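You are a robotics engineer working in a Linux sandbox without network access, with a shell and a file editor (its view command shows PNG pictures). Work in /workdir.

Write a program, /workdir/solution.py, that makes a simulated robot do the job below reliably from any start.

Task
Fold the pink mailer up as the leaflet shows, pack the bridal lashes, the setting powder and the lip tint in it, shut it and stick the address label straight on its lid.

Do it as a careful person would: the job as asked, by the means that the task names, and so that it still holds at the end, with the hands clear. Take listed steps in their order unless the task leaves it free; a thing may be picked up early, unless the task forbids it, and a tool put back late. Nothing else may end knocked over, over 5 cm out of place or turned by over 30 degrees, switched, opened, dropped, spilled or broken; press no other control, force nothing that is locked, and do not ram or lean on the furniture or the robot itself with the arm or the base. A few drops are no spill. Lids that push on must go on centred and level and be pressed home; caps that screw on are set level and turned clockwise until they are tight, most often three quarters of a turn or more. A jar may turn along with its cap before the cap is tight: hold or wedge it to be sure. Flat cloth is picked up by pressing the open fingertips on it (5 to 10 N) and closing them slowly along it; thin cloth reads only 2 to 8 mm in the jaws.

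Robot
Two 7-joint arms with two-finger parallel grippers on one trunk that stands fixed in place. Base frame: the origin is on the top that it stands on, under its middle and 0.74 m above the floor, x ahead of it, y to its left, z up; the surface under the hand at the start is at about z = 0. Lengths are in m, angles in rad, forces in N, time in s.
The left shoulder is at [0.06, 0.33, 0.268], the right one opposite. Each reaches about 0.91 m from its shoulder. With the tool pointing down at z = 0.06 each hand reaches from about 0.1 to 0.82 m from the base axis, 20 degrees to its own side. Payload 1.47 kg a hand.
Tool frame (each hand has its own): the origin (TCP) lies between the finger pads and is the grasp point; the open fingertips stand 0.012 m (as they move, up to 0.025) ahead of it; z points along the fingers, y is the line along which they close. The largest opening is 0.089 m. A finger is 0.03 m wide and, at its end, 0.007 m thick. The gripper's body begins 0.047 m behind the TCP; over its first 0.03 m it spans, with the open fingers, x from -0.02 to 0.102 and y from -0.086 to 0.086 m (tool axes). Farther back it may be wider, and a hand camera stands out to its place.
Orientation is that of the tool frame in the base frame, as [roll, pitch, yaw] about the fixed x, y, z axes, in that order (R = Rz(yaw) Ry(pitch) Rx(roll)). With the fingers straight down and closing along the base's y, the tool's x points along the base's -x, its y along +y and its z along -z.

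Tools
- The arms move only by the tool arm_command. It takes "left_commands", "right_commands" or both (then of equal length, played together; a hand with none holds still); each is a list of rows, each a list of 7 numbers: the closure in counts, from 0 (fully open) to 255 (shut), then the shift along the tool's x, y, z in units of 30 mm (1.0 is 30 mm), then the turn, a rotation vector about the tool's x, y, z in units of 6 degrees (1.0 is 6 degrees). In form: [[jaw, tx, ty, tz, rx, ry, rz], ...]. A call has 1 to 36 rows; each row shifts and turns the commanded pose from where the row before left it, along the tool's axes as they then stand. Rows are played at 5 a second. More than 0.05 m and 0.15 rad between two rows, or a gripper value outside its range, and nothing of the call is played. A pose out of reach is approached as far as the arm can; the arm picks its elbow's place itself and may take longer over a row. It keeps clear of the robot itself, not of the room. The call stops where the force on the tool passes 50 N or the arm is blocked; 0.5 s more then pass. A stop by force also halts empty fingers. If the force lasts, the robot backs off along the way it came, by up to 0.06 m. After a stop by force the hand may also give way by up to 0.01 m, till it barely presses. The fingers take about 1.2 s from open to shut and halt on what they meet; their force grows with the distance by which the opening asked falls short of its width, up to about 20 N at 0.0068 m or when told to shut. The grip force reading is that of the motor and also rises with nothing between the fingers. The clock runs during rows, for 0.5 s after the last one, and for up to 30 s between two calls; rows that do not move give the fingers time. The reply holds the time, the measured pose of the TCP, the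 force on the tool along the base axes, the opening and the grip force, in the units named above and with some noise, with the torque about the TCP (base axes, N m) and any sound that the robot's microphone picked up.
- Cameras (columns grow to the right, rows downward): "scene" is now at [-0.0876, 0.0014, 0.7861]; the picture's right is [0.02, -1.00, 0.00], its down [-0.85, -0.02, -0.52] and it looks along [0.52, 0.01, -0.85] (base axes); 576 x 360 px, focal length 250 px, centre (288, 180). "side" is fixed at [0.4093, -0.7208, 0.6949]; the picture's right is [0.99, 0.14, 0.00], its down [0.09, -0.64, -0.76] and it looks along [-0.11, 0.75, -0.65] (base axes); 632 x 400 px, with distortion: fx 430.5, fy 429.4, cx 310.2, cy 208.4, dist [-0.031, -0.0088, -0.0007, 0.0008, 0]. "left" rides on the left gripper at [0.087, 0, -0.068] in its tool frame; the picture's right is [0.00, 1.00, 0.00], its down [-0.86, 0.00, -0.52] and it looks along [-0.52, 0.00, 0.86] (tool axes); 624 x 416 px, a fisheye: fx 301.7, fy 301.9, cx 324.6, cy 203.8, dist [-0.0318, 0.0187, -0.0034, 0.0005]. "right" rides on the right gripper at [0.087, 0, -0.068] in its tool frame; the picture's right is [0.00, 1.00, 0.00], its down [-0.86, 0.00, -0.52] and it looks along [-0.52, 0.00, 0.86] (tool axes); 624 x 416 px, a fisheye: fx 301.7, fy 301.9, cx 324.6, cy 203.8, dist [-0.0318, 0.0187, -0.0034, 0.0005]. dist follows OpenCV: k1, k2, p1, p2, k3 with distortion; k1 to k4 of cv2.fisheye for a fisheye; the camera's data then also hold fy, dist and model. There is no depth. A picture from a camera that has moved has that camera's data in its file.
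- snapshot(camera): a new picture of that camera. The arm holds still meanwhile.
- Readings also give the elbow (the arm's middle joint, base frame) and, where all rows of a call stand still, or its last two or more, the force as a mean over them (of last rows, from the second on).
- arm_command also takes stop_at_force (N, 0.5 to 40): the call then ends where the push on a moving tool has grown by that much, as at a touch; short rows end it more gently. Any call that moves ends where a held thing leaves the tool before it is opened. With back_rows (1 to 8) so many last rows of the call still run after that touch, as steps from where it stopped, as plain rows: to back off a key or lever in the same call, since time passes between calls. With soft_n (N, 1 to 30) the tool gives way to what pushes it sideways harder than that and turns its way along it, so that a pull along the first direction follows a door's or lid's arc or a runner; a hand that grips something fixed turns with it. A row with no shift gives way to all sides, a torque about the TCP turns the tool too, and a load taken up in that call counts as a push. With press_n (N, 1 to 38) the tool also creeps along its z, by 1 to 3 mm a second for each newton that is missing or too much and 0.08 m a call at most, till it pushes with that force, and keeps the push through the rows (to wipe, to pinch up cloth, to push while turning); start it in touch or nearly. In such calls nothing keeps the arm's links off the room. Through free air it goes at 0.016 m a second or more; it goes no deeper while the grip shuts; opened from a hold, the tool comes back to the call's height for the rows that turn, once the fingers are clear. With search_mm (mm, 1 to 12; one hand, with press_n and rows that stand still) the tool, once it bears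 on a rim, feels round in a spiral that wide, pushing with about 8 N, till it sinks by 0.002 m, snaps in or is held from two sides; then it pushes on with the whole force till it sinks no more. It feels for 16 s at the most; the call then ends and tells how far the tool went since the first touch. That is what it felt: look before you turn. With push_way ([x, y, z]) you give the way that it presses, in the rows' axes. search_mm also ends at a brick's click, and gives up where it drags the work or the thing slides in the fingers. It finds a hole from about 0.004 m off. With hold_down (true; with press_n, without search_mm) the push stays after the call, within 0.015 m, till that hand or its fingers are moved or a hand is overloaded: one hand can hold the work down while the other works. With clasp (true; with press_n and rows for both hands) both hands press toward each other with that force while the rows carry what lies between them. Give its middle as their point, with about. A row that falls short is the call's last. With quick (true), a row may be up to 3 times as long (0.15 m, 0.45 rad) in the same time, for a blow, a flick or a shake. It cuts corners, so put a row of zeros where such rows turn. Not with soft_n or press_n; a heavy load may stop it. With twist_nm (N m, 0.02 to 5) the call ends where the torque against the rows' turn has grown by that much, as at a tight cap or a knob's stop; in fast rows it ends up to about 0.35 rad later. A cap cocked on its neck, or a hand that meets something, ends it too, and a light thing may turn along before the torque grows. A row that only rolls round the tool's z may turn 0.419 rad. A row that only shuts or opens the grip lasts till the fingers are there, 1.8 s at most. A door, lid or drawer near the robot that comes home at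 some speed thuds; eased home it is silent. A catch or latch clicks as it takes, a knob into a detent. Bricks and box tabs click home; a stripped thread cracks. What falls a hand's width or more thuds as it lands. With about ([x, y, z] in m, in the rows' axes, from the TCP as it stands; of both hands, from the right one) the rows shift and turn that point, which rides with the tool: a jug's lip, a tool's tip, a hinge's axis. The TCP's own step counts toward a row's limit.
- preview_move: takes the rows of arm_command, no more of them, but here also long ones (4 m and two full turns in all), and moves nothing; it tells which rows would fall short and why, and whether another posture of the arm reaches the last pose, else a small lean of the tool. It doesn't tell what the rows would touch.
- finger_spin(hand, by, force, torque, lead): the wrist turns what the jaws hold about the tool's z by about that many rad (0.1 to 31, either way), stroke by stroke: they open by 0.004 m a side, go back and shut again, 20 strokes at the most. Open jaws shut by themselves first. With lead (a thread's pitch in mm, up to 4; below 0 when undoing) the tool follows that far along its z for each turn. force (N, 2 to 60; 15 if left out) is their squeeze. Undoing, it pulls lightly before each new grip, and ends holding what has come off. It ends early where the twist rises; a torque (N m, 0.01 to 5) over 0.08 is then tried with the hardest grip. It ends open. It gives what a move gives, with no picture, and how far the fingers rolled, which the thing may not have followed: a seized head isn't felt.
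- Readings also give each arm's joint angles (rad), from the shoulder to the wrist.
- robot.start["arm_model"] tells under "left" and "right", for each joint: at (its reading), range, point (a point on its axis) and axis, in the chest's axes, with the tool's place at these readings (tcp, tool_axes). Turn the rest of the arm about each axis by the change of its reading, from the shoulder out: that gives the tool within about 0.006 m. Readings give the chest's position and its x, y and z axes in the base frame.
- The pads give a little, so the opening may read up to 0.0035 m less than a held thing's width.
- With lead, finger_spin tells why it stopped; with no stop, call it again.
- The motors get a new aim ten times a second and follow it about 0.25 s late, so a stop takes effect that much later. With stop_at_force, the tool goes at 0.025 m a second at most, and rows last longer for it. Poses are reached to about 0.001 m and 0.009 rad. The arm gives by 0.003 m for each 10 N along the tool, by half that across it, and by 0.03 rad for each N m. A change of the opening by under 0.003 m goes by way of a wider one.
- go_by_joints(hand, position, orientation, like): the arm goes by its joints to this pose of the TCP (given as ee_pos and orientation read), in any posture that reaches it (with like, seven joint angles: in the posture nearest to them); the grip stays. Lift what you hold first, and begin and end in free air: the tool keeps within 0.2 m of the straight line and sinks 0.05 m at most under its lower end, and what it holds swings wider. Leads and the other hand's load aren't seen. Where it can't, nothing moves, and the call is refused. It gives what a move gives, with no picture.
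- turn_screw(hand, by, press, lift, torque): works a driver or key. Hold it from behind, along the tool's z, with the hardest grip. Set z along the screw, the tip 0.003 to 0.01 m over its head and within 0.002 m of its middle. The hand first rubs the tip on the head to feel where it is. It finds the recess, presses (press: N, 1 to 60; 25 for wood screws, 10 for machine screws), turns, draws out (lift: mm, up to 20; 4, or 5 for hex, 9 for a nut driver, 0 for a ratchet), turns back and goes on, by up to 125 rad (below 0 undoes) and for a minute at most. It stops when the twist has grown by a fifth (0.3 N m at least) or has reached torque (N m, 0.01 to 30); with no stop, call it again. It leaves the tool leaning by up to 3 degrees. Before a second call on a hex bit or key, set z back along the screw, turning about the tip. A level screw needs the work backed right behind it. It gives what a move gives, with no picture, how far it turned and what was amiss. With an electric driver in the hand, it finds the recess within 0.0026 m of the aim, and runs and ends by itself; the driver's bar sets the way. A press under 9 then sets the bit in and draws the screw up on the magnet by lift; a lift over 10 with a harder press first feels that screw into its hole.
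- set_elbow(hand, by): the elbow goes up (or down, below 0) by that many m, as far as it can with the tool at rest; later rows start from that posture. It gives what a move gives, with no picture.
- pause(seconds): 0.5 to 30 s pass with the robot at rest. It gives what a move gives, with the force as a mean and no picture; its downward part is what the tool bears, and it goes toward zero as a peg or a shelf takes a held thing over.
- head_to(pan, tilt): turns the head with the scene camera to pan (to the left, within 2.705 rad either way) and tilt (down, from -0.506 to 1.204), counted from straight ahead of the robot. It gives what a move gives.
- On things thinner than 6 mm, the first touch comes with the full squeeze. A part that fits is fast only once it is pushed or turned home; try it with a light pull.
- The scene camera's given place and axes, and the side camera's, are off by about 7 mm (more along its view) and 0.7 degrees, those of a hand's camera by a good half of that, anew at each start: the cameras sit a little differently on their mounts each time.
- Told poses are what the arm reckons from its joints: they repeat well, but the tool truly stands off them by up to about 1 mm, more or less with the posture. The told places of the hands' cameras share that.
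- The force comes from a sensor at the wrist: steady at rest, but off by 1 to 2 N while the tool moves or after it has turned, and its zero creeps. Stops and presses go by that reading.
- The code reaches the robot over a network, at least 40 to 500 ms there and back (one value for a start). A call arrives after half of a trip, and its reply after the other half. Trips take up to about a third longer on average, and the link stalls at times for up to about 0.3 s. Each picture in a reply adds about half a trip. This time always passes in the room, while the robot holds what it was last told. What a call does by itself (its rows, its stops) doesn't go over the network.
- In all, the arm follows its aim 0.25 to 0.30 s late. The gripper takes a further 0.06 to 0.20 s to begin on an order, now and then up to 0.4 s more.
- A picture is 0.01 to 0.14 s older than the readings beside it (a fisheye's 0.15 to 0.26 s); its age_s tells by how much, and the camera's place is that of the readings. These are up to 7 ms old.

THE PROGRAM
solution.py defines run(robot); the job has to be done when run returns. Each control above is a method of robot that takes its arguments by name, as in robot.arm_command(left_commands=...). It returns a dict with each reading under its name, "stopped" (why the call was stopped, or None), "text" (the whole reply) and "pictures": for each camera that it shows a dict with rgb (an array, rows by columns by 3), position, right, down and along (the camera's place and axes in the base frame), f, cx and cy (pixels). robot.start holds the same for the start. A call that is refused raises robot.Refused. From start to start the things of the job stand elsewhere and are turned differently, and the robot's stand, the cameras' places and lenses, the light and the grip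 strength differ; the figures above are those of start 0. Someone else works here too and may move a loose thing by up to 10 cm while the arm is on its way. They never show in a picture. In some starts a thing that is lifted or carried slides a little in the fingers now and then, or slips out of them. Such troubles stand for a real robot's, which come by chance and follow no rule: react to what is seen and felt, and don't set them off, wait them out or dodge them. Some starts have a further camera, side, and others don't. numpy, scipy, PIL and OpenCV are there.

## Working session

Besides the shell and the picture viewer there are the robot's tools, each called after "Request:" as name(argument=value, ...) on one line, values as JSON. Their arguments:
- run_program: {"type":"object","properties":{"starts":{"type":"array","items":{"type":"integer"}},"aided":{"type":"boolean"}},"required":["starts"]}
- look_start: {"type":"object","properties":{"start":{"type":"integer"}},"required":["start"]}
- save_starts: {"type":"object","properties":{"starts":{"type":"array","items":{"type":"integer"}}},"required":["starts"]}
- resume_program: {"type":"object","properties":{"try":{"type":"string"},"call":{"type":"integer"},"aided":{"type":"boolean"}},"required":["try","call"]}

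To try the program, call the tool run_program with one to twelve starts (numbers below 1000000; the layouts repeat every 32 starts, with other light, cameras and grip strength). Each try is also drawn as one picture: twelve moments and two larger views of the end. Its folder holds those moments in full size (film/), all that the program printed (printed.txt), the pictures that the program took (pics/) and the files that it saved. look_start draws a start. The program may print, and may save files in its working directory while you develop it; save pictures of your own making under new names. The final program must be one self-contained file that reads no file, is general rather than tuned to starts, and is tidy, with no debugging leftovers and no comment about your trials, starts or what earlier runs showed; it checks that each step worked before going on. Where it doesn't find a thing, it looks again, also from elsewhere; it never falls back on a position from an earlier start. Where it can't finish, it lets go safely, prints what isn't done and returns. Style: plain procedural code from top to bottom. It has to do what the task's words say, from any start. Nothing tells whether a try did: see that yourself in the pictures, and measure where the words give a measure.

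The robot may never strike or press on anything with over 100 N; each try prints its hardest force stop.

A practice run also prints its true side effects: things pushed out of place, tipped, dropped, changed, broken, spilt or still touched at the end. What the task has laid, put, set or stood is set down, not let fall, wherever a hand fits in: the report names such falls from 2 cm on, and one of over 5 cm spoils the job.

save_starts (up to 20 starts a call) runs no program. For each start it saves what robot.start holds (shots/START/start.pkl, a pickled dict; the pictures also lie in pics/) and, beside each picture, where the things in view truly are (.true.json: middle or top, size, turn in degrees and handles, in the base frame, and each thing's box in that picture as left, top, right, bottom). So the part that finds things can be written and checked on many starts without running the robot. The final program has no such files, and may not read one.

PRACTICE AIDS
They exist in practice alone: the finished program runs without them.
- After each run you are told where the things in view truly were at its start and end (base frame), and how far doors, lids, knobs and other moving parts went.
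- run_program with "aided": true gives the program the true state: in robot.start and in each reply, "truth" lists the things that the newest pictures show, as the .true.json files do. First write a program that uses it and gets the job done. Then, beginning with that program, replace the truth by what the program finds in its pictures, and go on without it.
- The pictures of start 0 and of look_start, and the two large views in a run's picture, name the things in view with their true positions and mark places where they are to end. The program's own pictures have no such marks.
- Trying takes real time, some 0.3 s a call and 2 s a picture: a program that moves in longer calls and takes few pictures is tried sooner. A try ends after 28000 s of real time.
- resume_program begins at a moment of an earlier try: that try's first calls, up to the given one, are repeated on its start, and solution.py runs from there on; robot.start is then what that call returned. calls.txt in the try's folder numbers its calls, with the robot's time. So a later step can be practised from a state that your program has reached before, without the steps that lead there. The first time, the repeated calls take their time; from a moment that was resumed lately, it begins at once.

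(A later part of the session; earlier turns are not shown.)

```bash
cd /workdir && cat dev/see.py
```

```text
# ---------------------------------------------------------------- the mailer's shape

def panel(parent, hinge, axis, corners, mirror=False):
    """A panel of the flat blank: the panel it hangs on, its crease, and its outline on three layers of the card."""
    corners = np.array(corners + [(-x, y) for x, y in corners[::-1]] * mirror, float)
    edge = np.vstack([np.linspace(a, b, int(np.linalg.norm(b - a) // 28) + 1, endpoint=False)
                      for a, b in zip(corners, np.roll(corners, -1, 0))])
    return parent, np.r_[hinge, 1.5], np.r_[axis, 0], np.array([np.c_[edge, np.full(len(edge), z)] for z in (0.2, 1.5, 2.8)])


def blank():
    panels = {'base': panel(None, (0, 51.5), (-1, 0), [(93.3, -51.5), (93.3, 51.5)], True),
              'front': panel('base', (0, -51.5), (-1, 0), [(90, -51.5), (90, -120.3), (10, -120.3), (5, -112)], True),
              'back': panel('base', (0, 51.5), (1, 0), [(90, 51.5), (90, 120.4)], True),
              'lid': panel('back', (0, 120.4), (1, 0), [(82, 120.4), (82, 220.1)], True),
              'tuck': panel('lid', (0, 220.1), (1, 0), [(77, 220.1), (77, 262), (70.5, 275.5), (57, 282)], True)}
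    for name, parent, corners in (('wing', 'lid', [(82, 122), (120, 141), (141, 165), (141, 192), (82, 212)]),
                                  ('front ear', 'front', [(90, -55.5), (135.5, -55.5), (135.5, -101), (111, -117), (90, -117)]),
                                  ('back ear', 'back', [(90, 55.5), (135.5, 55.5), (135.5, 101), (111, 117), (90, 117)]),
                                  ('outer', 'base', [(93.3, -53), (162.3, -53), (162.3, 53), (93.3, 53)]),
                                  ('top', 'outer', [(162.3, -50), (169.3, -50), (169.3, 50), (162.3, 50)]),
                                  ('inner', 'top', [(169.3, -49.2), (236.4, -46.1), (236.4, 46.1), (169.3, 49.2)])):
        for side in SIDES:
            panels[name, side] = panel(parent if parent in panels else (parent, side), (side * corners[0][0], 0), (0, -side),
                                       [(side * x, y) for x, y in corners])
    return panels


PANELS = blank()


def folded(state):
    """Each panel's outline in the mailer's frame, with the creases bent as the state says."""
    frames, outlines = {None: (np.eye(3), np.zeros(3))}, {}
    for name, (parent, hinge, axis, outline) in PANELS.items():
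        axes, origin = frames[parent]
        bent = axes @ turn(axis, state.get(name, 0))
        frames[name] = bent, origin + (axes - bent) @ hinge
        outlines[name] = outline @ bent.T + frames[name][1]
    return outlines


# ---------------------------------------------------------------- seeing

def view_of(camera, picture):
    """A picture with its redness, blueness and brightness against the table's green, and how pink each pixel is."""
    logs = np.log(cv2.GaussianBlur(picture['rgb'].astype(np.float32), (0, 0), 0.7) + 8)
    red, blue, light = logs[..., 0] - logs[..., 1], logs[..., 2] - logs[..., 1], logs[..., 1]
    if camera not in S['table']:
        greenish = (light > 4.3) & (np.maximum(red, blue) < 0.04) & (red + blue < -0.12)
        counts, reds, blues = np.histogram2d(red[greenish], blue[greenish], 100, [(-0.4, 0.1)] * 2)
        peak = np.unravel_index(cv2.GaussianBlur(counts, (0, 0), 2).argmax(), counts.shape)
        S['table'][camera] = float(reds[peak[0]]), float(blues[peak[1]]), float(np.percentile(light[greenish], 70))
    red, blue, light = (layer - table for layer, table in zip((red, blue, light), S['table'][camera]))
    pinkness = np.minimum(red / 0.44, (red + 2 * blue) / 0.74)
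    ground = (light > -1.45) & ((pinkness < 0.14) | (blue < 0.02) & (red < 0.26))
    known = cv2.morphologyEx(np.uint8(ground | (pinkness > 0.7) & (light + red > -1.3)), cv2.MORPH_OPEN, np.ones((2, 2)))
    known = cv2.morphologyEx(known, cv2.MORPH_CLOSE, np.ones((7, 7)))
    if camera in HANDS:
        known[int(picture['cy'] + 0.55 * picture['f']):] = 0
    return dict(picture, camera=camera, red=red, blue=blue, light=light, known=np.float32(known),
                pink=np.clip((pinkness - 0.25) / 0.5, 0, 1), green=(light > -1.45) & (np.hypot(red, blue) < 0.08))


def camera_pose(view, state):
    """A view's place and axes. The state holds how far each camera sits off what is told."""
    error = np.array([state.get((view['camera'], k), 0) for k in range(6)])
    axes = np.array([view['right'], view['down'], view['along']]).T
    return 1000 * np.array(view['position']) + axes @ error[:3], axes @ turn(error[3:], 0.2)


def project(view, points, state=M):
    """The pixels of points of the base frame."""
    place, axes = camera_pose(view, state)
    seen = (points - place) @ axes
    if view.get('model') == 'fisheye':
        radius = np.hypot(seen[..., 0], seen[..., 1]) + 1e-9
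        angle = np.arctan2(radius, seen[..., 2])
        scale = angle * np.polyval([*view['dist'][::-1], 1], angle ** 2) / radius
    else:
        scale = 1 / np.maximum(seen[..., 2], 1)
    return seen[..., :2] * scale[..., None] * (view['f'], view.get('fy', view['f'])) + (view['cx'], view['cy'])


def cast(view, pixels, height):
    """Where the rays of pixels meet a level plane."""
    place, axes = camera_pose(view, M)
    flat = (pixels - np.array([view['cx'], view['cy']], float)) / (view['f'], view.get('fy', view['f']))
    if view.get('model') == 'fisheye':
        flat = cv2.fisheye.undistortPoints(flat[None], np.eye(3), np.array(view['dist'], float))[0]
    rays = np.c_[flat, np.ones(len(flat))] @ axes.T
    return place + rays * (height - place[2]) / np.minimum(rays[:, 2:], -0.05)


def from_above(view, layer, centre, reach, cell):
    """A layer of a view as a square map of the level plane about a point: x along its columns, y along its rows."""
    steps = np.arange(-reach, reach + cell / 2, cell)
    pixels = project(view, np.stack(np.meshgrid(steps, steps, 0.0), -1)[:, :, 0] + centre).astype(np.float32)
    return cv2.remap(np.float32(layer), pixels, None, cv2.INTER_LINEAR)


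def silhouette(view, state):
    outlines = [layer for outline in folded(state).values() for layer in outline]
    pixels = project(view, np.vstack(outlines) @ turn('z', state['yaw']).T + (state['x'], state['y'], 0), state)
    image = np.zeros(2 * np.array(view['pink'].shape), np.uint8)
    for polygon in np.split(np.int32(np.clip(pixels, -2000, 2000) * 32 + 8.5), np.cumsum([len(o) for o in outlines])[:-1]):
        cv2.fillPoly(image, [polygon], 255, cv2.LINE_8, 4)
    return cv2.resize(image, None, fx=0.5, fy=0.5, interpolation=cv2.INTER_AREA) / np.float32(255)


def misfit(view, state, blur):
    wrong = (silhouette(view, state) - view['pink']) * view['known']
    return cv2.GaussianBlur(cv2.resize(wrong, None, fx=1 / blur, fy=1 / blur, interpolation=cv2.INTER_AREA), (0, 0), 1).ravel()


def fit(views, doubts, blurs=(16, 8, 4, 2)):
    """Adjusts the doubted entries of M, each with its likely error, till the mailer's outline matches the views."""
    keys, firmness = list(doubts), 1 / np.array(list(doubts.values()), float) ** 2
    prior = np.array([M[key] for key in keys])
    for blur in blurs:
        for _ in range(8):
            normal, pull = np.diag(firmness), firmness * (prior - [M[key] for key in keys])
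            for view in views:
                wrong = misfit(view, M, blur)
                slopes = np.zeros((len(keys), len(wrong)), np.float32)
                for k, key in enumerate(keys):
                    if key[0] not in S['table'] or key[0] == view['camera']:
                        more, less = (misfit(view, {**M, key: M[key] + step * blur}, blur) for step in (0.35, -0.35))
                        slopes[k] = (more - less) / (0.7 * blur)
                weighed = slopes * (blur ** 3 / 4 / (1 + 40 / blur * wrong ** 2))
                normal, pull = normal + weighed @ slopes.T, pull - weighed @ wrong
            change = np.clip(np.linalg.solve(normal, pull), -1.5 * blur, 1.5 * blur)
            for key, by in zip(keys, change):
                M[key] += by
            if abs(change).max() < 0.3 * blur:
                break


def find_blank(view):
    """Sets the flat blank's place from one wide view."""
    centre, cell = np.array([220.0, 0, 3]), 6
    evidence = from_above(view, (2 * view['pink'] - 1) * view['known'], centre, 600, cell)
    matches = []
    for yaw in range(-180, 180, 5):
        shape = np.zeros((105, 105), np.float32)
        for outline in folded({}).values():
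            cv2.fillPoly(shape, [np.int32((outline[0] @ turn('z', yaw).T)[:, :2] / cell + 52.5)], 1)
        _, score, _, corner = cv2.minMaxLoc(cv2.matchTemplate(evidence, 2 * shape - cv2.dilate(shape, np.ones((7, 7))), cv2.TM_CCORR))
        matches.append((score / shape.sum(), *(centre[:2] - 600 + cell * (np.array(corner) + 52)), yaw))
    score, M['x'], M['y'], M['yaw'] = max(matches)
    return score


def colour_of(view, name, slack):
    red, blue, light = view['red'], view['blue'], view['light']
    return np.uint8({POWDER: (light < 1.2 * slack - 0.6) & (red > 0) & (red < 0.42 + slack / 2) & (blue < 0.3),
                     LASHES: (red < slack / 3 - 0.12) & (blue > -0.05) & (blue < 0.24),
                     TINT: (red > 0.15) & (blue > 0.3 - slack / 3) & (blue > 0.8 * red),
                     LABEL: (light > -0.1 - slack) & (red + blue > 0.1) & (red > -0.05) & (red < 0.29)}[name])


def shows(view, name, centre):
    return from_above(view, colour_of(view, name, 0.15), centre, SIZE[name][1] / 2, 2).mean() > 0.25


def patches(view, name, top):
    """Each patch with a thing's colour and about its size, as points of the plane of its top."""
    for slack in (-0.25, 0, 0.25):
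        coloured = cv2.morphologyEx(colour_of(view, name, slack), cv2.MORPH_CLOSE, np.ones((3, 3)))
        for contour in cv2.findContours(coloured, cv2.RETR_LIST, cv2.CHAIN_APPROX_NONE)[0]:
            if cv2.contourArea(contour, oriented=True) > -60:
                continue
            rim = cast(view, contour[:, 0], top)
            if 40 < np.ptp(rim, axis=0).max() < 150:
                filled = from_above(view, cv2.drawContours(0 * coloured, [contour], 0, 1, -1), rim.mean(0), 80, 1) > 0.5
                smooth = cv2.morphologyEx(np.uint8(filled), cv2.MORPH_OPEN, cv2.getStructuringElement(cv2.MORPH_ELLIPSE, (15, 15)))
                if smooth.any():
                    yield rim.mean(0) + np.pad(np.argwhere(smooth.T) - 80, ((0, 0), (0, 1)))


def sightings(view, name, top):
    """The likeness, top centre and yaw of each patch that may be the thing. A label has its feeder to its left."""
    for points in patches(view, name, top):
        centre, sides, yaw = cv2.minAreaRect(np.float32(points[:, :2]))
        centre, yaw = np.r_[centre, top], yaw + 90 * (sides[0] < sides[1])
        wrong = np.r_[np.sort(sides)[::-1] - SIZE[name][:2], 60 * (1 - len(points) / np.prod(sides))]
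        sight = 1000 * np.array(view['position']) - centre
        likeness = np.exp(-wrong @ wrong / (90 if name == LABEL else 250)) * sight[2] / np.linalg.norm(sight)
        if name == LABEL:
            slate = (view['light'] < -0.25) & (view['blue'] > 0.05) & (view['blue'] < 0.28) & (view['red'] < 0.25)
            backing, yaw = max((from_above(view, slate, centre + 60 * heading(way + 90), 24, 4).mean(), way) for way in (yaw, yaw + 180))
            likeness *= backing
        if likeness > 0.15:
            yield likeness, centre, yaw


def find(views, name, top, near=None):
    """The top centre and yaw of a thing as the views back them best, or None."""
    seen = [sighting for view in views for sighting in sightings(view, name, top)]
    backing = [sum(other[0] * np.exp(-np.linalg.norm(other[1] - centre) / 15) for other in seen)
               * (1 if near is None else np.exp(-np.sum((centre - near)[:2] ** 2) / 250 ** 2)) for _, centre, _ in seen]
    return seen[np.argmax(backing)][1:] if max(backing, default=0) > 0.3 else None


def look(*cameras):
    wait(0.5)
    return [view_of(camera, S['robot'].snapshot(camera=camera)['pictures'][camera]) for camera in cameras]


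def bareness(views):
    """The share of the mailer's silhouette that isn't pink."""
    covered = [cv2.erode(silhouette(view, M), np.ones((4, 4))) * view['known'] for view in views]
    return sum((part * (1 - view['pink'])).sum() for part, view in zip(covered, views)) / (sum(part.sum() for part in covered) + 1)


def locate(*creases):
    """Looks where the mailer lies now and how far the named creases are bent; searches wider if it isn't as expected."""
    views, before = look(*HANDS, 'scene'), dict(M)
    if S['packed'] and M['lid'] < 80:
        stack = to_base([(x, y, z) for x in (-56, 56) for y in (-28, 36) for z in (3, 74)])
        for view in views:
            cv2.fillConvexPoly(view['known'], cv2.convexHull(np.int32(project(view, stack))), 0)

    def wrongness(change):
        return sum((misfit(view, {**M, **change}, 4) ** 2).sum() for view in views)

    for shift in [None, 0 * UP] + [70 * heading(way) for way in range(0, 360, 60)]:
        if shift is not None:
            M.clear()
            M.update(before, x=before['x'] + shift[0], y=before['y'] + shift[1])
            creases = list(dict.fromkeys(['back', 'lid', *creases]))
            choices = [[{'base': base, 'back': back, 'lid': lid} for back in range(0, 91, 10) for lid in (-25, 0) for base in (0, back)]]
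            for changes in choices + [[{crease: angle} for angle in range(-70 * (crease == 'lid'), 111, 10)] for crease in creases[1:]]:
                fit(views, {'x': 60, 'y': 60, 'yaw': 20}, (16, 8))
                M.update(min(changes, key=wrongness))
        fit(views, {'x': 30, 'y': 30, 'yaw': 15, **{crease: 15 for crease in [*creases] + ['base'] * bool(M['base'])}}, (8, 4, 2))
        if bareness(views) < 0.045:
            return
    M.clear()
    M.update(before)
    raise Failed('the mailer does not look as it should')
```

```bash
cd /workdir && cat dev/room.py
```

```text
# ---------------------------------------------------------------- the room on the table

def park(hand, y=None):
    """Takes a hand high up beside the mailer, with its camera on it."""
    y = M['y'] if y is None else y
    position = np.array([np.clip(M['x'], 270, 400), y + 250 * LEFTWARD[hand], 260])
    if np.linalg.norm(position - S['aim'][hand][0]) > 45:
        travel({hand: (position, tool(bearing(position - (M['x'], y, 0))), OPEN)})
        straighten(hand)


def review(*creases):
    """Parks the free hands and finds the mailer again."""
    for hand in HANDS:
        if hand != S['carrier']:
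            park(hand)
    if S['reviewed'] is not S['reply']:
        locate(*creases)
        S['reviewed'] = S['reply']


def look_from(*stands, middle=0):
    """Views of both hands from mirrored stands (x, y, z, azimuth, pitch)."""
    views = []
    for x, y, z, azimuth, pitch in stands:
        travel({hand: (np.array([x, middle + side * y, z], float), tool(side * azimuth, pitch), OPEN) for hand, side in zip(HANDS, SIDES)})
        views += look(*HANDS)
    return views


def search(names, views):
    """Finds things in the views, and looks from more places while one is missing."""
    for stand in ((320, 360, 250, 0, 15), (230, 560, 250, 25, 10), (250, 170, 220, -30, 0), (130, 570, 220, 70, 10), (400, 470, 220, 60, 5), None):
        missing = []
        for name in names:
            found = find(views, name, TOP[name], S['things'][TINT][0] if name == POWDER and TINT in S['things'] else None)
            if found:
                S['things'][name] = found
            else:
                missing.append(name)
        if not missing:
            return
        if stand:
            views += look_from(stand)
    raise Failed(f'the {missing[0]} was not found')


def survey():
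    """Finds everything, learns how the cameras sit from the flat blank, and maps the free room."""
    views = look_from((320, 360, 250, 0, 15), (230, 560, 250, 25, 10))
    scene = look('scene')
    expect(find_blank(scene[0]) > 0.6, 'the flat mailer was not found')
    near = look_from((290, 150, 200, -25, 5), (310, 250, 260, 85, 0), middle=M['y']) + scene
    fit(near + views[:2], {'x': 30, 'y': 30, 'yaw': 10, **{(camera, k): (4 if k < 3 else 2) * (1 if camera in HANDS else 2)
                                                           for camera in S['table'] for k in range(6)}})
    expect(bareness(near) < 0.03, 'the mailer did not lie still')
    views += near
    search((LABEL, LASHES, TINT, POWDER), views)
    map_room(views)


def map_room(views):
    """Notes where the table ends, and how far each place above it is from the nearest obstacle."""
    x, y, z = np.meshgrid(*(np.arange(low, high + 1, 10.0) for low, high in zip(ROOM_CORNER, (1100, 800, 400))), indexing='ij', sparse=True)

    def outside(name, back, length, width):
        centre, yaw = S['things'][name]
        local = (x - centre[0] + 1j * (y - centre[1])) * np.exp(-1j * np.radians(yaw))
        return np.maximum(abs(local.real) - length / 2, abs(local.imag - back) - width / 2)

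    tray, feeder = outside(TINT, 0, 160, 260), outside(LABEL, 50, 120, 140)
    robot = (np.hypot(x, y) < 52) & (z < 65) | (abs(y) < 25) & (x > -30 - z / 8) & (x < np.where(z < 125, 75, 55 - z / 8))
    robot |= np.hypot(x - 60, abs(y) - 330) < np.where(z < 180, 64, 115)
    votes = sum(from_above(view, view['green'] | (silhouette(view, M) > 0), (300, 0, 0), 800, 10).T for view in views)
    taken = ndimage.binary_opening(votes < 1.3, np.ones((4, 4)))[..., None] & ~ndimage.binary_dilation(robot[..., :1], iterations=2)
    taken &= np.minimum(tray, feeder) > 20
    far = x[(x > 330) & (taken[:, abs(y.ravel()) < 200].mean(1, keepdims=True) > 0.15) | (x > 600)].min() - 5
    if heading(M['yaw'])[1] < 0:
        # The mailer's lid points to the leaflet, which leans away from it.
        height, S['edge'] = np.maximum(55 * taken, np.minimum(28 * np.cumsum(taken & (x > far), 0), 270)), np.inf
    else:
        height, S['edge'] = 55 * (taken & (x < far - 10)), far
    solid = (z < height) | (tray < 4) & (z < 25) | (feeder < 4) & (z < 85) | robot & (z > 15)
    S['room'] = ndimage.distance_transform_edt(~solid, 10) - 5


def placed(points, places):
    """Points of the mailer's frame in the base frame, for many places (x, y, yaw) of the mailer."""
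    flat = (points @ [1, 1j, 0]) * np.exp(1j * np.radians(places[..., 2:])) + places[..., :1] + 1j * places[..., 1:2]
    return np.stack(np.broadcast_arrays(flat.real, flat.imag, points[:, 2]), -1)


def hand_margin(hand, where, places, gripping=False):
    """How much reach, wrist turn and room a hand has to spare in a pose that rides with the mailer."""
    wrists = placed(to_mailer([wrist(where)]), places)[..., 0, :]
    out = wrists - SHOULDER[hand]
    distance, way = np.linalg.norm(out, axis=-1), bearing(out) - places[..., 2] + M['yaw']
    twist = LEFTWARD[hand] * (twist_and_lean(hand, where)[0] - way)
    twist = twist if gripping else 17 + wrap(twist - 17)
    dip = np.radians(np.interp(distance, (300, 500, 660), (65, 56, 37))) - np.arcsin(out[..., 2] / distance)
    forearm = np.stack([np.cos(dip) * np.cos(np.radians(way)), np.cos(dip) * np.sin(np.radians(way)), -np.sin(dip)], -1) @ where[1][:, :2]
    last_joint = abs(twist + wrap(LEFTWARD[hand] * bearing(forearm) - twist))
    elbow_swing = np.linalg.norm(forearm, axis=-1) * np.sin(np.radians(np.clip(last_joint - 175, -90, 90)))
    turning = np.interp(twist, (-360, -163, -155, 160, 192, 197, 360), (-400, 0, 14, 14, 4, 0, -400))
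    room = (clearance(placed(to_mailer(balls(where)), places)) - HAND_BALLS[:, 3]).min(-1)
    return np.minimum.reduce([spare_reach(hand, wrists), turning, 13 - 45 * elbow_swing, room])


def table_margin(points, places):
    return S['edge'] - placed(np.array([(x, y, 0) for x, y in points]), places)[..., 0].max(-1)


def card_margin(bends, places):
    points = np.vstack([outline[1] for outline in folded({**M, **bends}).values()])
    points = points[np.unique(np.round(points / 25), axis=0, return_index=True)[1]]
    return clearance(placed(points, places)).min(-1)


def way_to_room(grips, needs, pressed=((0, -15),), bends=(), facing=None):
    """The places by which the gripping hands can slide the mailer to the nearest one with room for the next step.

    There the hands can take the needed poses, the pressed points are over the table, and the card can bend.
    """
    start, facing = mailer_place(), facing or squared(M['yaw'])
    spans = (24, 22, 12 if abs(wrap(M['yaw'] - facing)) < 60 else 36)
    places = start + np.stack(np.meshgrid(*(np.arange(-n, n + 1) for n in spans), indexing='ij'), -1) * (10, 10, 5)
    passing = np.minimum.reduce([card_margin({}, places), table_margin([(0, 20)], places)]
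                                + [hand_margin(hand, where, places, True) for hand, where in grips.items()])
    askew = abs(wrap(places[..., 2] - facing))
    margin = np.minimum.reduce([passing, table_margin(pressed, places), 5 * (55 - askew)]
                               + [card_margin(bend, places) for bend in bends]
                               + [hand_margin(hand, where, places) for hand in needs for where in needs[hand]])
    toll, cost = 1 + np.minimum(passing - 8, 0) ** 2 / 4, np.full(margin.shape, 1e6)
    cost[spans] = 0
    strides = np.linalg.norm(np.indices((3, 3, 3)) - 1, axis=0)
    for _ in range(2 * max(spans)):
        cost = np.minimum(cost, ndimage.grey_erosion(cost, structure=-strides, mode='nearest') + toll)
    worth = np.minimum(margin, 12) - (askew / 22) ** 2 - np.maximum(cost, cost[passing > 8].min(initial=1e6)) / 8
    cells = [np.array(np.unravel_index(worth.argmax(), cost.shape))]
    if margin[spans] > min(margin[tuple(cells[0])] - 3, 6):
        return []
    cost = np.pad(cost, 1, constant_values=1e6)
    while tuple(cells[-1]) != spans:
        around = cost[tuple(slice(k, k + 3) for k in cells[-1])] + strides
        cells.append(cells[-1] - 1 + np.unravel_index(around.argmin(), around.shape))
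    return [places[tuple(cell)] for cell in cells[::-1]]


def slide(hands, path):
    move({hand: [(placed(to_mailer([position]), place)[0], turn('z', place[2] - M['yaw']) @ axes) for place in path]
          for hand, (position, axes) in S['aim'].items() if hand in hands})
    M['x'], M['y'], M['yaw'] = path[-1]


def make_room(needs, *more, **options):
    """Slides the mailer in the carrier's grip to where the poses, listed by the side of their hand, have room."""
    hand = S['carrier']
    needs = {hand_on(side): needs.get(side, []) for side in SIDES}
    if M['front'] > 45:
        needs[partner(hand)].append(front_grip(-side_of(hand)))
    path = way_to_room({hand: S['aim'][hand]}, needs, *more, **options)
    if path:
        park(partner(hand), (min if hand == 'left' else max)(place[1] for place in path))
        slide([hand], path)
        check_grip()
        review()
```

```bash
cd /workdir && cat dev/fold.py
```

```text
# ---------------------------------------------------------------- holding the mailer

def outward(side, pitch=0, lean=0):
    """Tool axes with the camera toward a side; the hand leans toward the mailer's front."""
    return tool(90 - 90 * side, pitch, lean * side)


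def check_grip():
    expect(1.5 < opening(S['carrier']) < 10, 'the card is not in the fingers')


def let_go(hand, gap=40, back=45):
    grip = S['aim'][hand]
    move({hand: [(*grip, gap), shifted(grip, -back * grip[1][:, 2])]})
    settle(hand)


def release():
    hand, S['carrier'] = S['carrier'], None
    if hand:
        let_go(hand, 24 if S['packed'] else 40)


def front_grip(side, offset=0, pitch=-20):
    return at(FRONT_CREASE + (offset * side, 0, 38), outward(side, pitch))


def grip_front(side, *manner):
    """Makes the hand on that side the carrier: it pinches the front wall."""
    hand = hand_on(side)
    if S['carrier'] != hand:
        release()
        review('front')
        upright = front_grip(side, *manner)
        grip = swung(swung(upright, FRONT_CREASE, 'x', M['base']), BACK_CREASE, 'x', -M['base'])
        travel({hand: (*shifted(grip, -50 * grip[1][:, 2]), 24 if S['packed'] else 66)})
        S['carrier'] = hand
        move({hand: [grip, (*grip, 0), upright]})
        check_grip()
        M.update(front=90, base=0)


# ---------------------------------------------------------------- folding

def raise_flap(worker, crease, length, angles, lean):
    """Works the two fingers under the edge of a flat flap, one after the other, and folds it over till it sets."""
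    out, side, gap, rise = np.sign(crease[1]), side_of(worker), 44, 8
    half, level = gap / 2 + 2.3, np.zeros(3)

    def behind(angle, lap, inset=0, pitch=0, roll=0, yaw=0):
        axes = tool(-90, out * pitch) @ turn('z', out * side * yaw) @ turn('x', side * roll)
        edge = (0, out * (length - inset + half * np.sin(np.radians(abs(yaw)))), -1.5)
        spot = (16 * out, 0, ahead(gap) - lap + half * np.tan(np.radians(roll)))
        return at(crease + turn('x', out * angle) @ edge + level, axes, spot)

    beside = behind(0, 0, -5, yaw=3)
    travel({worker: (*shifted(beside, 5 * UP), gap)})
    nudge(worker, -11 * UP, step=2, stop_at_force=5)
    level[2] = pose(worker)[0][2] - beside[0][2] + 0.4
    expect(abs(level[2]) < 3, 'the fingers did not meet the table beside the flap')
    hold(partner(worker), (0, -3 * out, 0))
    move({worker: [behind(0, 0, -1, yaw=3)]})
    roll, lifted = np.degrees(np.arcsin(rise / 2 / half)), np.degrees(rise / length)
    way = [behind(0, 0, yaw=3)] * 4 + [behind(0, 0, roll=roll * k, yaw=3) for k in (0.5, 1)]
    way += [behind(0, 0, roll=roll, yaw=yaw) for yaw in (0, -3, -3)]
    way += [behind(lifted * (1 + k), rise, roll=roll * (1 - k), yaw=-3) for k in (0.5, 1)]
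    way += [behind(angle, rise) for angle in np.linspace(2 * lifted, 35, 7)[1:]]
    move({worker: way}, press_n=7, push_way=[float(out), 0, 0])
    way = [behind(a, 8 + (a - 35) / 6, pitch=lean * (a - 35) / 62) for a in (45, 60, 75, 90)]
    way += [behind(a, 0, 17, lean) for a in angles]
    move({worker: way})
    wait(7)
    move({worker: way[-2::-1]})
    let_up(partner(worker))
    settle(worker)


def raise_front(side):
    review('front')
    travel({hand_on(side): (*at((55 * side, 22, 6), tool(-90)), 0)})
    raise_flap(hand_on(-side), FRONT_CREASE - (45 * side, 0, 0), 68.8, (105, 120, 132, 142), 25)
    M['front'] = 80
    review('front')
    expect(M['front'] > 70, 'the front wall does not stand')


def raise_tuck(side):
    """Stands the tuck flap up as a handle."""
    review()
    travel({hand_on(-side): (*at((-60 * side, 140, 6), tool(-90, -12)), 0)})
    raise_flap(hand_on(side), np.array([28 * side, 220.1, 1.5]), 61.9, (105, 118), 12)
    M['tuck'] = 68
    review('tuck')
    expect(M['tuck'] > 50, 'the tuck flap does not stand')


def lift_lid(side):
    """Draws the blank out by its tuck flap to where its front wall is free, and creases the back wall by lifting the lid."""
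    lifter, holder = hand_on(side), hand_on(-side)

    def on_front():
        return at((-55 * side, -60, 6), tool(-90))

    def raised(angle):
        attitude = turn('x', -14)
        return at(BACK_CREASE + turn('x', angle) @ (20 * side, 168.6, 0) + attitude @ (0, 0, 30), attitude @ outward(side, -15))

    review('back', 'tuck')
    if M['back'] > 22:
        return
    if M['tuck'] < 50:
        raise_tuck(side)
    travel({lifter: (*shifted(raised(0), -45 * raised(0)[1][:, 2]), 50)})
    S['carrier'] = lifter
    move({lifter: [raised(0), (*raised(0), 0)]})
    check_grip()
    M.update(tuck=76, back=0)
    make_room({side: [raised(50), raised(100)], -side: [on_front()]}, bends=[{'back': 100, 'tuck': -24}])
    travel({holder: (*on_front(), 0)})
    hold(holder, (0, -2, 0))
    move({lifter: [raised(angle) for angle in range(10, 101, 10)]})
    wait(6)
    move({lifter: [raised(angle) for angle in (90, 80, 70, 58, 45)]})
    let_up(holder)
    M.update(back=45, tuck=31)
    check_grip()
    at_front = [at((45 * side, y, z), tool(-90, pitch)) for y, z, pitch in ((-142, 0, 0), (-105, 48, -10), (-70, 48, -22))]
    make_room({side: [*at_front, front_grip(side, 55, -5)], -side: [at((-55 * side, 22, 6), tool(-90))]})
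    release()
    M['tuck'] = 15
    review('back', 'lid', 'tuck')
    expect(M['back'] > 22, 'the back wall is not creased')


def lever_back(side):
    """Creases the back wall by swinging the base up by its front wall."""
    lifter, holder = hand_on(side), hand_on(-side)

    def on_back():
        return at((-55 * side, 90, 7), outward(-side, 0, -5))

    def raised(*angles):
        return [swung(swung(S['aim'][lifter], FRONT_CREASE, 'x', 0.67 * angle), BACK_CREASE, 'x', -angle) for angle in angles]

    grip_front(side, 55, -5)
    make_room({side: raised(34, 68), -side: [on_back()]}, [(-55 * side, 70)], [{'back': 12}, {'back': 28}])
    up, down, home = raised(11, 22, 33, 44, 55, 68), raised(58, 46, 34), raised(22, 10, 0)
    travel({holder: (*on_back(), 0)})
    hold(holder, push=27)
    move({lifter: up})
    wait(2)
    move({lifter: down})
    let_up(holder, 100)
    move({lifter: home})
    M['back'] = 27
    check_grip()
    review('back')
    expect(M['back'] > 18, 'the back wall is not creased')


def push_back(side):
    """Pushes the lid up by the root of its wing, then presses the creased back wall far over, so that it springs back to upright."""
    holder, worker = hand_on(-side), hand_on(side)

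    def on_base(aside=0, forward=0, above=0):
        return at((-(70 + aside) * side, -28 - forward, 5 + above), tool(-90, -17), (16, 0, 25))

    def behind(x, radius, angle, lean, lap=0, above=0):
        axes = tool(90, -lean, side * np.interp(x, (0, 100), (0, 10)))
        position, axes = at(BACK_CREASE + (x * side, 0, above) + turn('x', angle) @ (0, radius, -1.5), axes, (-16, 0, 25 - lap))
        return position, axes @ turn('z', -90 * side * (lap > 0))

    def pushing():
        rest = min(M['back'], 68)
        way = [behind(104, 180, rest - 2 - rest ** 2 / 600, 8, 30)]
        way += [behind(104, 155, angle, np.interp(angle, (45, 60, 75, 90), (8, 10, 14, 22)), lap)
                for angle, lap in zip(np.linspace(rest + 5, 90, 5), (30, 24, 20, 18, 18))]
        way += [behind(*p) for p in ((98, 128, 98, 22), (60, 115, 100, 22), (-10, 90, 100, 22))]
        return way + [behind(-55, *p) for p in ((69, 103, 22, 0, 13), (69, 116, 22, 0, 11), (69, 130, 24, 0, 7), (60, 143, 26), (58, 152, 27))]

    def leaving():
        return [behind(-55, 56, a, 26) for a in (152, 135, 115, 95, 65)] + [behind(-10, 90, 35, 24, 1), behind(20, 140, 28, 15, 1)]

    review('back', 'lid')
    if M['back'] > 79:
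        return
    grip_front(side, 55, -5)
    make_room({side: pushing() + leaving(), -side: [on_base(), on_base(90, 25, 60)]}, [(-70 * side, -28), (-55 * side, -28)],
              [{'back': angle} for angle in (120, 148)])
    move({worker: [swung(S['aim'][worker], FRONT_CREASE, 'x', 18)]})
    travel({holder: (*on_base(), 0)})
    hold(holder, (0, -3, 0))
    release()
    travel({worker: (*pushing()[0], 0)})
    free = force(worker)
    move({worker: pushing()[1:]})
    expect((force(worker) - free)[2] > 5, 'the lid slipped off the fingers')
    let_up(holder, 12)
    play({holder: [on_base(0, 15, 40), on_base(110, 25, 60)]})
    nudge(worker, mailer_axes() @ (0, 1, -15), step=5)
    M.update({'front': 75, 'back': 86, 'lid': -25, ('back ear', 1): -24, ('back ear', -1): -24})
    play({holder: [on_base(170, 25, 100)]})
    park(holder)
    wait(3)
    move({worker: leaving()})
    settle(worker)
    review('front', 'back', 'lid', 'tuck')
    expect(M['back'] > 79, 'the back wall does not stand')


def behind_ear(side, wall, angle, reach=37, clear=0):
    """The pose that pushes the ear of the back (+1) or front (-1) wall to an angle. A wall that is still loose gives way."""
    sine, cosine = heading(angle)[1::-1]
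    give = np.interp(angle, (0, 90, 170), (0, 0.6, 2)) * (wall > 0 and M['outer', -side] < 45)
    off = 1.5 + (5 if wall > 0 else 8) * abs(cosine) + clear
    point = (side * (90 + reach * cosine + off * max(0, sine)), wall * (51.5 - reach * sine + off * cosine + give),
             np.interp(angle, (30, 150), (28 if wall > 0 else 22, 17)))
    lean = np.interp(angle, (30, 150), (0, 25 if wall > 0 else -10))
    return at(point, outward(side, np.interp(angle, (10, 70, 150), (-40 if wall > 0 else -25, -25, -15)), lean), (-16, 0, 25))


def ear_way(side, wall):
    start = ((-40, 64, 22), (-40, 33, 22), (-25, 35, 5)) if wall > 0 else ((0, 58, 20), (0, 37, 20))
    way = [behind_ear(side, wall, *p) for p in start] + [behind_ear(side, wall, a) for a in (0, 30, 60, 90, 120, 145, 160, 170)]
    return [shifted(way[1], 40 * side * heading(M['yaw'])) if wall > 0 else way[0]] + way[1:]


def fold_ears(side):
    worker = hand_on(side)
    make_room({side: ear_way(side, 1)[::2] + ear_way(side, -1)[::3]}, [(88 * side, -10), (0, -15)])
    travel({worker: (*ear_way(side, 1)[0], 0)})
    for wall, name in ((1, 'back ear'), (-1, 'front ear')):
        move({worker: ear_way(side, wall)})
        wait(4)
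        move({worker: [behind_ear(side, wall, a) for a in (150, 120, 90, 60)] + [behind_ear(side, wall, 30, 70)]})
        M[name, side] = 90


def right_back_wall(side):
    """Pushes the back wall upright again by the lid's edge, since folding its ear leans it out."""
    def pushing():
        return [at((45 * side, y, z), tool(-90, 5), (16, 0, 25)) for y, z in ((225, 125), (200, 140), (170, 165), (120, 188), (70, 195))]

    make_room({side: pushing()})
    way = pushing()
    travel({hand_on(side): (*way[0], 0)})
    move({hand_on(side): way})
    move({hand_on(side): way[:1:-1] + [shifted(way[1], 35 * UP)]})


def roll_side(side):
    """Tilts the mailer to get under a side flap, raises it and rolls it over the ears till its tab is at the slot."""
    holder, worker = hand_on(-side), hand_on(side)
    loose = M['outer', -side] < 45
    far = 236.4 if loose else 94.8
    tilt = np.degrees(np.arcsin(65 / (far + 93.3)))

    def tilted(share, lean):
        return swung(swung(grip, FRONT_CREASE, 'x', lean * loose), (-far * side, 0, 1.5), 'y', -side * tilt * share)

    def under(share, angle, clear=0):
        x, z, _ = (far + 93.3) * heading(tilt * share) + 143 * heading(angle)
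        return at((side * (x - far + clear), -5, z), tool(-90, 0, -20 * side), (0, 13 * side, -10))

    def over(x, z, gap, lean):
        return (*at((side * x, -3, z), tool(-90, 0, -lean * side), (0, gap / 2 * side, ahead(gap))), gap)

    def wedge(z, span, gap=15):
        return over(94.8 - span, z, gap, -np.degrees((gap - span) / (71 - z)))

    make_room({side: [under(1, tilt - 4, 25), under(0, 55), over(55, 19, 40, 0), wedge(24, 5)]},
              [(88 * side, -10), (0, -15), (-far * side, 0)])
    grip = S['aim'][holder]
    travel({worker: (*shifted(under(1, tilt - 4, 25), 70 * UP), 0)})
    move({holder: [tilted(0, 10), tilted(1, 10)]})
    check_grip()
    move({worker: [under(1, tilt - 4, 25), under(1, tilt - 4, 5)]})
    steps = ((1, tilt + 4, 10), (1, 30, 10), (0.67, 37, 10), (0.33, 45, 10), (0, 55, 10), (0, 65, 5), (0, 76, 0), (0, 88, 0))
    move({worker: [under(share, angle) for share, angle, _ in steps], holder: [tilted(share, lean) for share, _, lean in steps]})
    check_grip()
    move({worker: [over(*p) for p in ((90, 108, 15, 20), (78, 104, 30, 20), (66, 96, 40, 20), (59, 84, 40, 20), (58, 70, 40, 20),
                                      (57, 55, 40, 15), (56, 42, 40, 8), (55, 32, 40, 0), (55, 19, 40, 0))]
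          + [wedge(*p) for p in ((19, 32, 32), (20, 24, 25), (22, 18, 20), (24, 12), (24, 12), (24, 12))]})
    move({worker: [wedge(*p) for p in ((26, 10), (27, 8), (27, 6), (24, 5), (18, 6), (17, 10), (18, 14))]}, step=1)
    let_go(worker, 30, 72)
    M.update({(name, side): 90 for name in ('outer', 'top', 'inner')})


def press_tab(side):
    worker = hand_on(side)
    move({worker: [(*at((88 * side, -5, 92), tool(-90)), 0), at((88 * side, -5, 77), tool(-90))]})
    move({worker: [S['aim'][worker]] * 8}, press_n=14)
    let_up(worker)


def make_side(side):
    grip_front(-side)
    fold_ears(side)
    if M['outer', -side] < 45:
        right_back_wall(side)
    S['clicked'] = False
    roll_side(side)
    press_tab(side)
    review('back', 'lid')
    expect(S['clicked'], 'the side wall did not click home')
```

```bash
cd /workdir && cat dev/shut.py dev/main.py
```

```text
# ---------------------------------------------------------------- packing

def sight(name):
    """Looks at a thing from close by with the nearer hand. Tells that hand, and the thing's top centre and yaw."""
    for swing in (0, 40, -40):
        hand, centre = nearer_hand(name), S['things'][name][0]
        out = (centre - SHOULDER[hand]) * [1, 1, 0]
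        radial = np.clip(bearing(out), *((-55, 100) if hand == 'left' else (-100, 55)))
        stand = SHOULDER[hand] * [1, 1, 0] + max(np.linalg.norm(out), 200) * heading(radial) + 190 * UP
        park(partner(hand), (min if hand == 'left' else max)(stand[1], M['y']))
        travel({hand: (stand, tool(radial + swing, 8), OPEN)})
        straighten(hand)
        found = find(look(hand), name, TOP[name], centre)
        if found:
            S['things'][name] = found
            return hand, *found
    search([name], look('scene'))
    return nearer_hand(name), *S['things'][name]


def grip_for(hand, name, top, yaw):
    """The most upright grip across an item that the arm can reach: its pitch and pose."""
    radial = bearing(top - SHOULDER[hand])
    length, width, height = SIZE[name]
    for pitch in sorted(range(-36, 37, 3), key=abs):
        for quarter in (0, 90) if length == width else (0,):
            axes = tool(radial + wrap(yaw + quarter - radial, 180), pitch)
            lift = 3 + 16 * np.sin(np.radians(abs(pitch))) - height
            grip = top + lift * UP - ahead(width) * axes[:, 2], axes
            if spare_reach(hand, wrist(grip)) > 6:
                return pitch, grip
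    raise Failed(f'the {name} is out of reach')


def set_down(hand, where, width):
    travel({hand: shifted(where, 8 * UP)})
    expect(opening(hand) > width - 6, 'it slipped out of the fingers')
    move({hand: [shifted(where, -0.5 * UP)]}, step=3)
    S['load'] = None
    move({hand: [(*S['aim'][hand], width + 8), shifted(S['aim'][hand], 90 * UP)]})


def pick_up(name):
    """Grips an item, after a last look from just above it. Tells the hand, its pitch, and the item's top centre in the tool's frame."""
    width = SIZE[name][1]
    hand, top, yaw = sight(name)
    for _ in range(3):
        travel({hand: (*shifted(grip_for(hand, name, top, yaw)[1], 35 * UP), OPEN)}, 0)
        views, before = look(hand), top
        top, yaw = S['things'][name] = find(views, name, TOP[name], top) or (top, yaw)
        expect(shows(*views, name, top), 'it is no longer there')
        if np.linalg.norm(top - before) < 11:
            top = (top + before) / 2
            break
    pitch, grip = grip_for(hand, name, top, yaw)
    move({hand: [(*S['aim'][hand], width + 24), shifted(grip, 25 * UP), grip, (*grip, 0)]})
    expect(abs(opening(hand) - width) < 7, 'the fingers missed it')
    S['load'] = hand, grip, width
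    return hand, pitch, grip[1].T @ (top - grip[0])


def pack(name):
    """Lays an item in the middle of the mailer, on top of those already in it."""
    length, width, height = SIZE[name]
    hand, place = nearer_hand(name), (0, 4, 3 + height + sum(SIZE[other][2] for other in S['packed']))

    def ease(where):
        return hand_margin(hand, where, mailer_place())

    def inside(pitch, spot=(0, 0, 5)):
        return max((at(place, tool(azimuth, pitch), spot) for azimuth in ((-90,) if length == width else (0, 180))), key=ease)

    pitch = grip_for(hand, name, *S['things'][name])[0]
    if ease(inside(pitch)) < 6:
        grip_front(side_of(S['carrier'] or hand))
        make_room({side_of(hand): [inside(pitch)]})
    release()
    review('lid')
    hand, pitch, spot = pick_up(name)
    set_down(hand, inside(pitch, spot), width)
    move({hand: [(*shifted(S['aim'][hand], 30 * UP), OPEN)]})
    expect(shows(*look(hand), name, to_base(place)), 'it is not seen in the mailer')
    S['packed'].append(name)


# ---------------------------------------------------------------- shutting

def lid_hinge():
    return BACK_CREASE + turn('x', M['back']) @ (0, 68.9, 0)


def fold_wing(side):
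    """Sweeps a wing of the open lid round with one finger and pinches it flat against the lid till it sets."""
    worker = hand_on(side)

    def finger(out, forward, gap):
        slope = M['back'] + M['lid']
        point = lid_hinge() + turn('x', slope - 90) @ (side * (82 + out), -forward, 52)
        return (*at(point, turn('x', slope - 82) @ outward(side, -45), (-16, side * gap / 2, ahead(gap))), gap)

    grip_front(-side)
    make_room({side: [finger(95, -30, 56), finger(15, 52, 56), finger(-34, 5, 0)]})
    travel({worker: finger(95, -30, 56)})
    way = [finger(*p) for p in ((49, -30, 56), (49, -6, 56), (42, 25, 56), (29, 45, 56), (15, 52, 56), (0, 52, 60), (-15, 46, 60),
                                (-26, 37, 52), (-32, 29, 40), (-34, 20, 25), (-34, 9, 8), (-34, 5, 0))]
    move({worker: way})
    wait(7)
    pinched = opening(worker)
    move({worker: way[-3:3:-1] + [finger(60, 52, 56)]})
    settle(worker)
    expect(6 < pinched < 12, 'the wing was not caught')
    M['wing', side] = 100
    review('lid')


def bend_tuck(side):
    """Pinches the tuck flap and pushes the lid back under it till its crease sets."""
    worker = hand_on(side)

    def pinch(slope, upright):
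        attitude = turn('x', upright - 90)
        return at(lid_hinge() + turn('x', slope) @ (20 * side, 99.7, 0) + attitude @ (0, 0, 30), attitude @ outward(side, -15))

    grip_front(-side)
    make_room({side: [pinch(M['back'] + M['lid'], 85), pinch(35, 107), pinch(12, 129)]}, bends=[{'lid': 12 - M['back'], 'tuck': 115}])
    way = [pinch(*p) for p in np.linspace((M['back'] + M['lid'], 85), (12, 129), 6)]
    travel({worker: (*shifted(way[0], mailer_axes() @ (0, 18, 50)), 80)})
    move({worker: [shifted(way[0], mailer_axes() @ (0, 18, 0)), (*way[0], 0)]})
    expect(opening(worker) > 1.5, 'the tuck flap was not caught')
    move({worker: way[1:]})
    wait(7)
    move({worker: [pinch(30, 124), pinch(48, 119)]})
    let_go(worker, 50, 50)
    nudge(worker, mailer_axes() @ (110 * side, 0, 20))
    M['tuck'] = 65
    review('lid', 'tuck')
    expect(M['tuck'] > 50, 'the tuck flap is not bent')


def close_lid(side):
    """While one hand holds a side wall down, the other lays the lid over, steers the tuck flap in and presses it home."""
    holder, worker = hand_on(-side), hand_on(side)

    def on_wall():
        return at((-89 * side, 8, 78), outward(-side, -19), (-16, 0, ahead(50)))

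    def tip_at(y, z, lean=0):
        return at((0, y, z), outward(side, -8, lean), (16, 0, 25))

    def on_lid(angle, above=3):
        return tip_at(*((0, 55, 70.4) + turn('x', angle) @ (0, 84, -above))[1:])

    review('lid', 'tuck')
    if M['lid'] < 0:
        grip_front(side)
        make_room({side: [tip_at(160, 112), tip_at(-74, 130, 12)], -side: [on_wall()]}, [(0, -45), (-95 * side, -20)])
    travel({holder: (*on_wall(), 50)})
    hold(holder, push=22)
    release()
    travel({worker: (*tip_at(160, 112), 0)})
    move({worker: [tip_at(125, 130), tip_at(95, 147), on_lid(90, 7), on_lid(110, 6), on_lid(130, 5), on_lid(150), on_lid(174)]})
    wait(8)
    move({worker: [on_lid(150), on_lid(130, 8), tip_at(-50, 150, 12), tip_at(-74, 130, 12)]})
    move({worker: [tip_at(y, z, 12) for y, z in ((-64, 110), (-55, 104), (-45, 101), (-41, 98), (-41, 86), (-41, 74))]}, step=8)
    move({worker: [tip_at(-62, 85, 10), tip_at(-52, 135), tip_at(-10, 135)]})
    move({worker: [tip_at(-12, 110), tip_at(-24, 92), tip_at(-33, 78), tip_at(-37, 72), tip_at(-39, 69)]}, step=12)
    wait(3)
    let_up(worker, 60)
    let_up(holder)
    M.update({'back': 90, 'lid': 90, 'tuck': 90, ('wing', 1): 90, ('wing', -1): 90})
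    review('lid')
    expect(M['lid'] > 84, 'the lid does not stay shut')


# ---------------------------------------------------------------- labelling

def label_grip(end, centre, yaw, droop=0):
    """The pose of a level hand on one end of a label's free edge; droop swings the other end down."""
    axes = tool(yaw + 90 - 90 * end, 0, 90 * end) @ turn('z', -droop * end)
    return centre + 29.5 * end * heading(yaw) - axes @ (-15, 0, 33), axes


def over_lid(end, height):
    return label_grip(end, to_base((0, 4, 72 + height)), M['yaw'], 10)


def on_label(side, x, z, gap=20):
    """The pose of the hand on that side with its fingertips on the label's middle line."""
    return (*at((x * side, 4, z), outward(side), (0, 0, ahead(20))), gap)


def present_lid():
    """Slides the shut mailer between both hands to where a level hand can get over its lid."""
    holder = nearer_hand(LABEL)
    end, sides = LEFTWARD[holder], {hand: side_of(hand) for hand in HANDS}

    def beside(clear):
        return {hand: (*at((side * (110.8 + clear), 0, 35), outward(sides['right'])), 50) for hand, side in sides.items()}

    review()
    held = over_lid(end, 22)
    needs = {holder: [held, shifted(held, -50 * held[1][:, 2]), shifted(held, 30 * held[1][:, 0])], partner(holder): [on_label(-end, 48, 72)]}
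    path = way_to_room(beside(10), needs, [(-60, -30), (60, -30)], facing=90 if holder == 'left' else 40)
    if path:
        travel(beside(12))
        move({hand: [where] for hand, where in beside(-1).items()}, step=4)
        slide(HANDS, path)
        move({hand: [where] for hand, where in beside(12).items()})
        review('lid')


def take_label():
    """Peels the label off its feeder from one end."""
    hand, centre, yaw = sight(LABEL)
    end, back, stand = LEFTWARD[hand], 35 * heading(yaw - 90), S['aim'][hand]
    grip = label_grip(end, centre, yaw)
    travel({hand: (*shifted(grip, back), 20)}, 160)
    move({hand: [grip, (*grip, 0)]})
    way = [label_grip(end, centre + rise * UP, yaw, droop) for rise, droop in ((0.5, 4), (1, 8), (2, 12), (3, 16), (5, 20), (40, 20))]
    move({hand: way}, step=5)
    move({hand: [label_grip(end, centre + back + 70 * UP, yaw)]})
    S['labeller'] = hand
    travel({hand: stand}, 160)
    left_behind = find(look(hand), LABEL, TOP[LABEL], centre)
    expect(not left_behind or np.linalg.norm(left_behind[0] - centre) > 25, 'it stayed on its feeder')


def label_line(hand, height):
    """Looks how far the label over the lid is off the lid's middle line, and by how many degrees it is turned."""
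    side = LEFTWARD[hand]
    travel({hand: on_label(side, 35, 160, OPEN)})
    points = max((to_mailer(points) for points in patches(*look(hand), LABEL, height)), default=np.zeros((0, 3)),
                 key=lambda points: (abs(points[:, :2]) < 45).all(1).sum())
    expect(len(points) > 2000, 'the label is not seen over the lid')
    along = (side * points[:, 0]).max() - side * points[:, 0]
    slope, offset = np.polyfit(*points[(along > 9) & (along < 52), :2].T, 1)
    return offset, np.degrees(np.arctan(slope))


def lay_label():
    """One hand holds the label straight over the lid, and the other presses its free end on."""
    holder = S['labeller']
    expect(holder, 'it is no longer in the fingers')
    presser, end = partner(holder), LEFTWARD[holder]
    travel({holder: over_lid(end, 45)}, 170)
    offset, skew = label_line(presser, 100)
    held = shifted(swung(over_lid(end, 22), (0, offset, 0), 'z', -skew), mailer_axes() @ (0, np.clip(4 - offset, -10, 0), 0))
    move({holder: [shifted(held, 23 * UP), held]}, step=6)
    move({presser: [on_label(-end, 48, 80)]})
    move({presser: [on_label(-end, 48, 70)] * 2}, step=2)
    held, S['labeller'] = shifted(held, 4 * UP), None
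    move({holder: [(*held, 8), shifted(held, mailer_axes() @ (25 * end, 0, 0))]}, step=5)
    nudge(holder, mailer_axes() @ (80 * end, -20, 40))
    let_up(presser, 25)


def press_label():
    presser = partner(nearer_hand(LABEL))
    side = LEFTWARD[presser]
    park(partner(presser))
    travel({presser: on_label(side, 25, 97)}, 0)
    for x in (25, 0, -28):
        move({presser: [on_label(side, x, 97), on_label(side, x, 78)]})
        move({presser: [on_label(side, x, 69)] * 2}, step=3)
        move({presser: [on_label(side, x, 97)]})
    offset, skew = label_line(presser, 72)
    expect(abs(offset) < 20 and abs(skew) < 6, 'it does not lie straight on the lid')


# ---------------------------------------------------------------- the job

def withdraw():
    """Backs out of a stopped move, puts back what a hand carries, lets go of the mailer and takes both hands up and aside."""
    load, S['load'], S['carrier'] = S['load'], None, None
    if S['retreat']:
        play(S['retreat'])
    if load and opening(load[0]) > 10:
        set_down(*load)
    for hand in HANDS:
        where = pose(hand)
        if where[0][2] < 240 and hand != S['labeller']:
            play({hand: [(*where, max(opening(hand), 24)), shifted(where, 20 * UP - 30 * where[1][:, 2])]})
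    for hand in HANDS:
        park(hand)


def attempt(aim, step, *arguments):
    """Runs a step, up to three times. Tells whether it worked."""
    for _ in range(3):
        try:
            step(*arguments)
            return True
        except (Failed, S['robot'].Refused) as trouble:
            print(f'Trying to {aim}: {trouble}.')
        with suppress(Failed, S['robot'].Refused):
            withdraw()
    return False


def plan():
    """The steps of the job. Which wall is creased first depends on whether the lid lies toward the robot or away from it."""
    if hand_on(1) == 'left':
        side = -1
        creasing = [('raise the front wall', raise_front, -side), ('crease the back wall', lever_back, side)]
    else:
        side = side_of(HANDS[int(M['y'] < 0)])
        creasing = [('crease the back wall', lift_lid, side), ('raise the front wall', raise_front, -side)]
    return [*creasing, ('raise the back wall', push_back, side), ('lock one side', make_side, side), ('lock the other side', make_side, -side),
            *[(f'pack the {name}', pack, name) for name in (POWDER, LASHES, TINT)],
            ('fold one wing', fold_wing, side), ('fold the other wing', fold_wing, -side), ('bend the tuck flap', bend_tuck, -side),
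            ('shut the lid', close_lid, side), ('make room for the label', present_lid), ('take the label', take_label),
            ('lay the label on', lay_label), ('press the label down', press_label)]


def run(robot):
    S['robot'] = robot
    note(robot.start)
    settle(*HANDS)
    S['gap'] = {hand: opening(hand) for hand in HANDS}
    if not attempt('find the things', survey):
        print('Nothing is done.')
        return
    steps = plan()
    while steps and attempt(*steps[0]):
        steps.pop(0)
    S['labeller'] = None
    attempt('clear the hands', withdraw)
    print('Not done: ' + ', '.join(step[0] for step in steps) + '.' if steps else 'The mailer is folded, packed, shut and labelled.')
```

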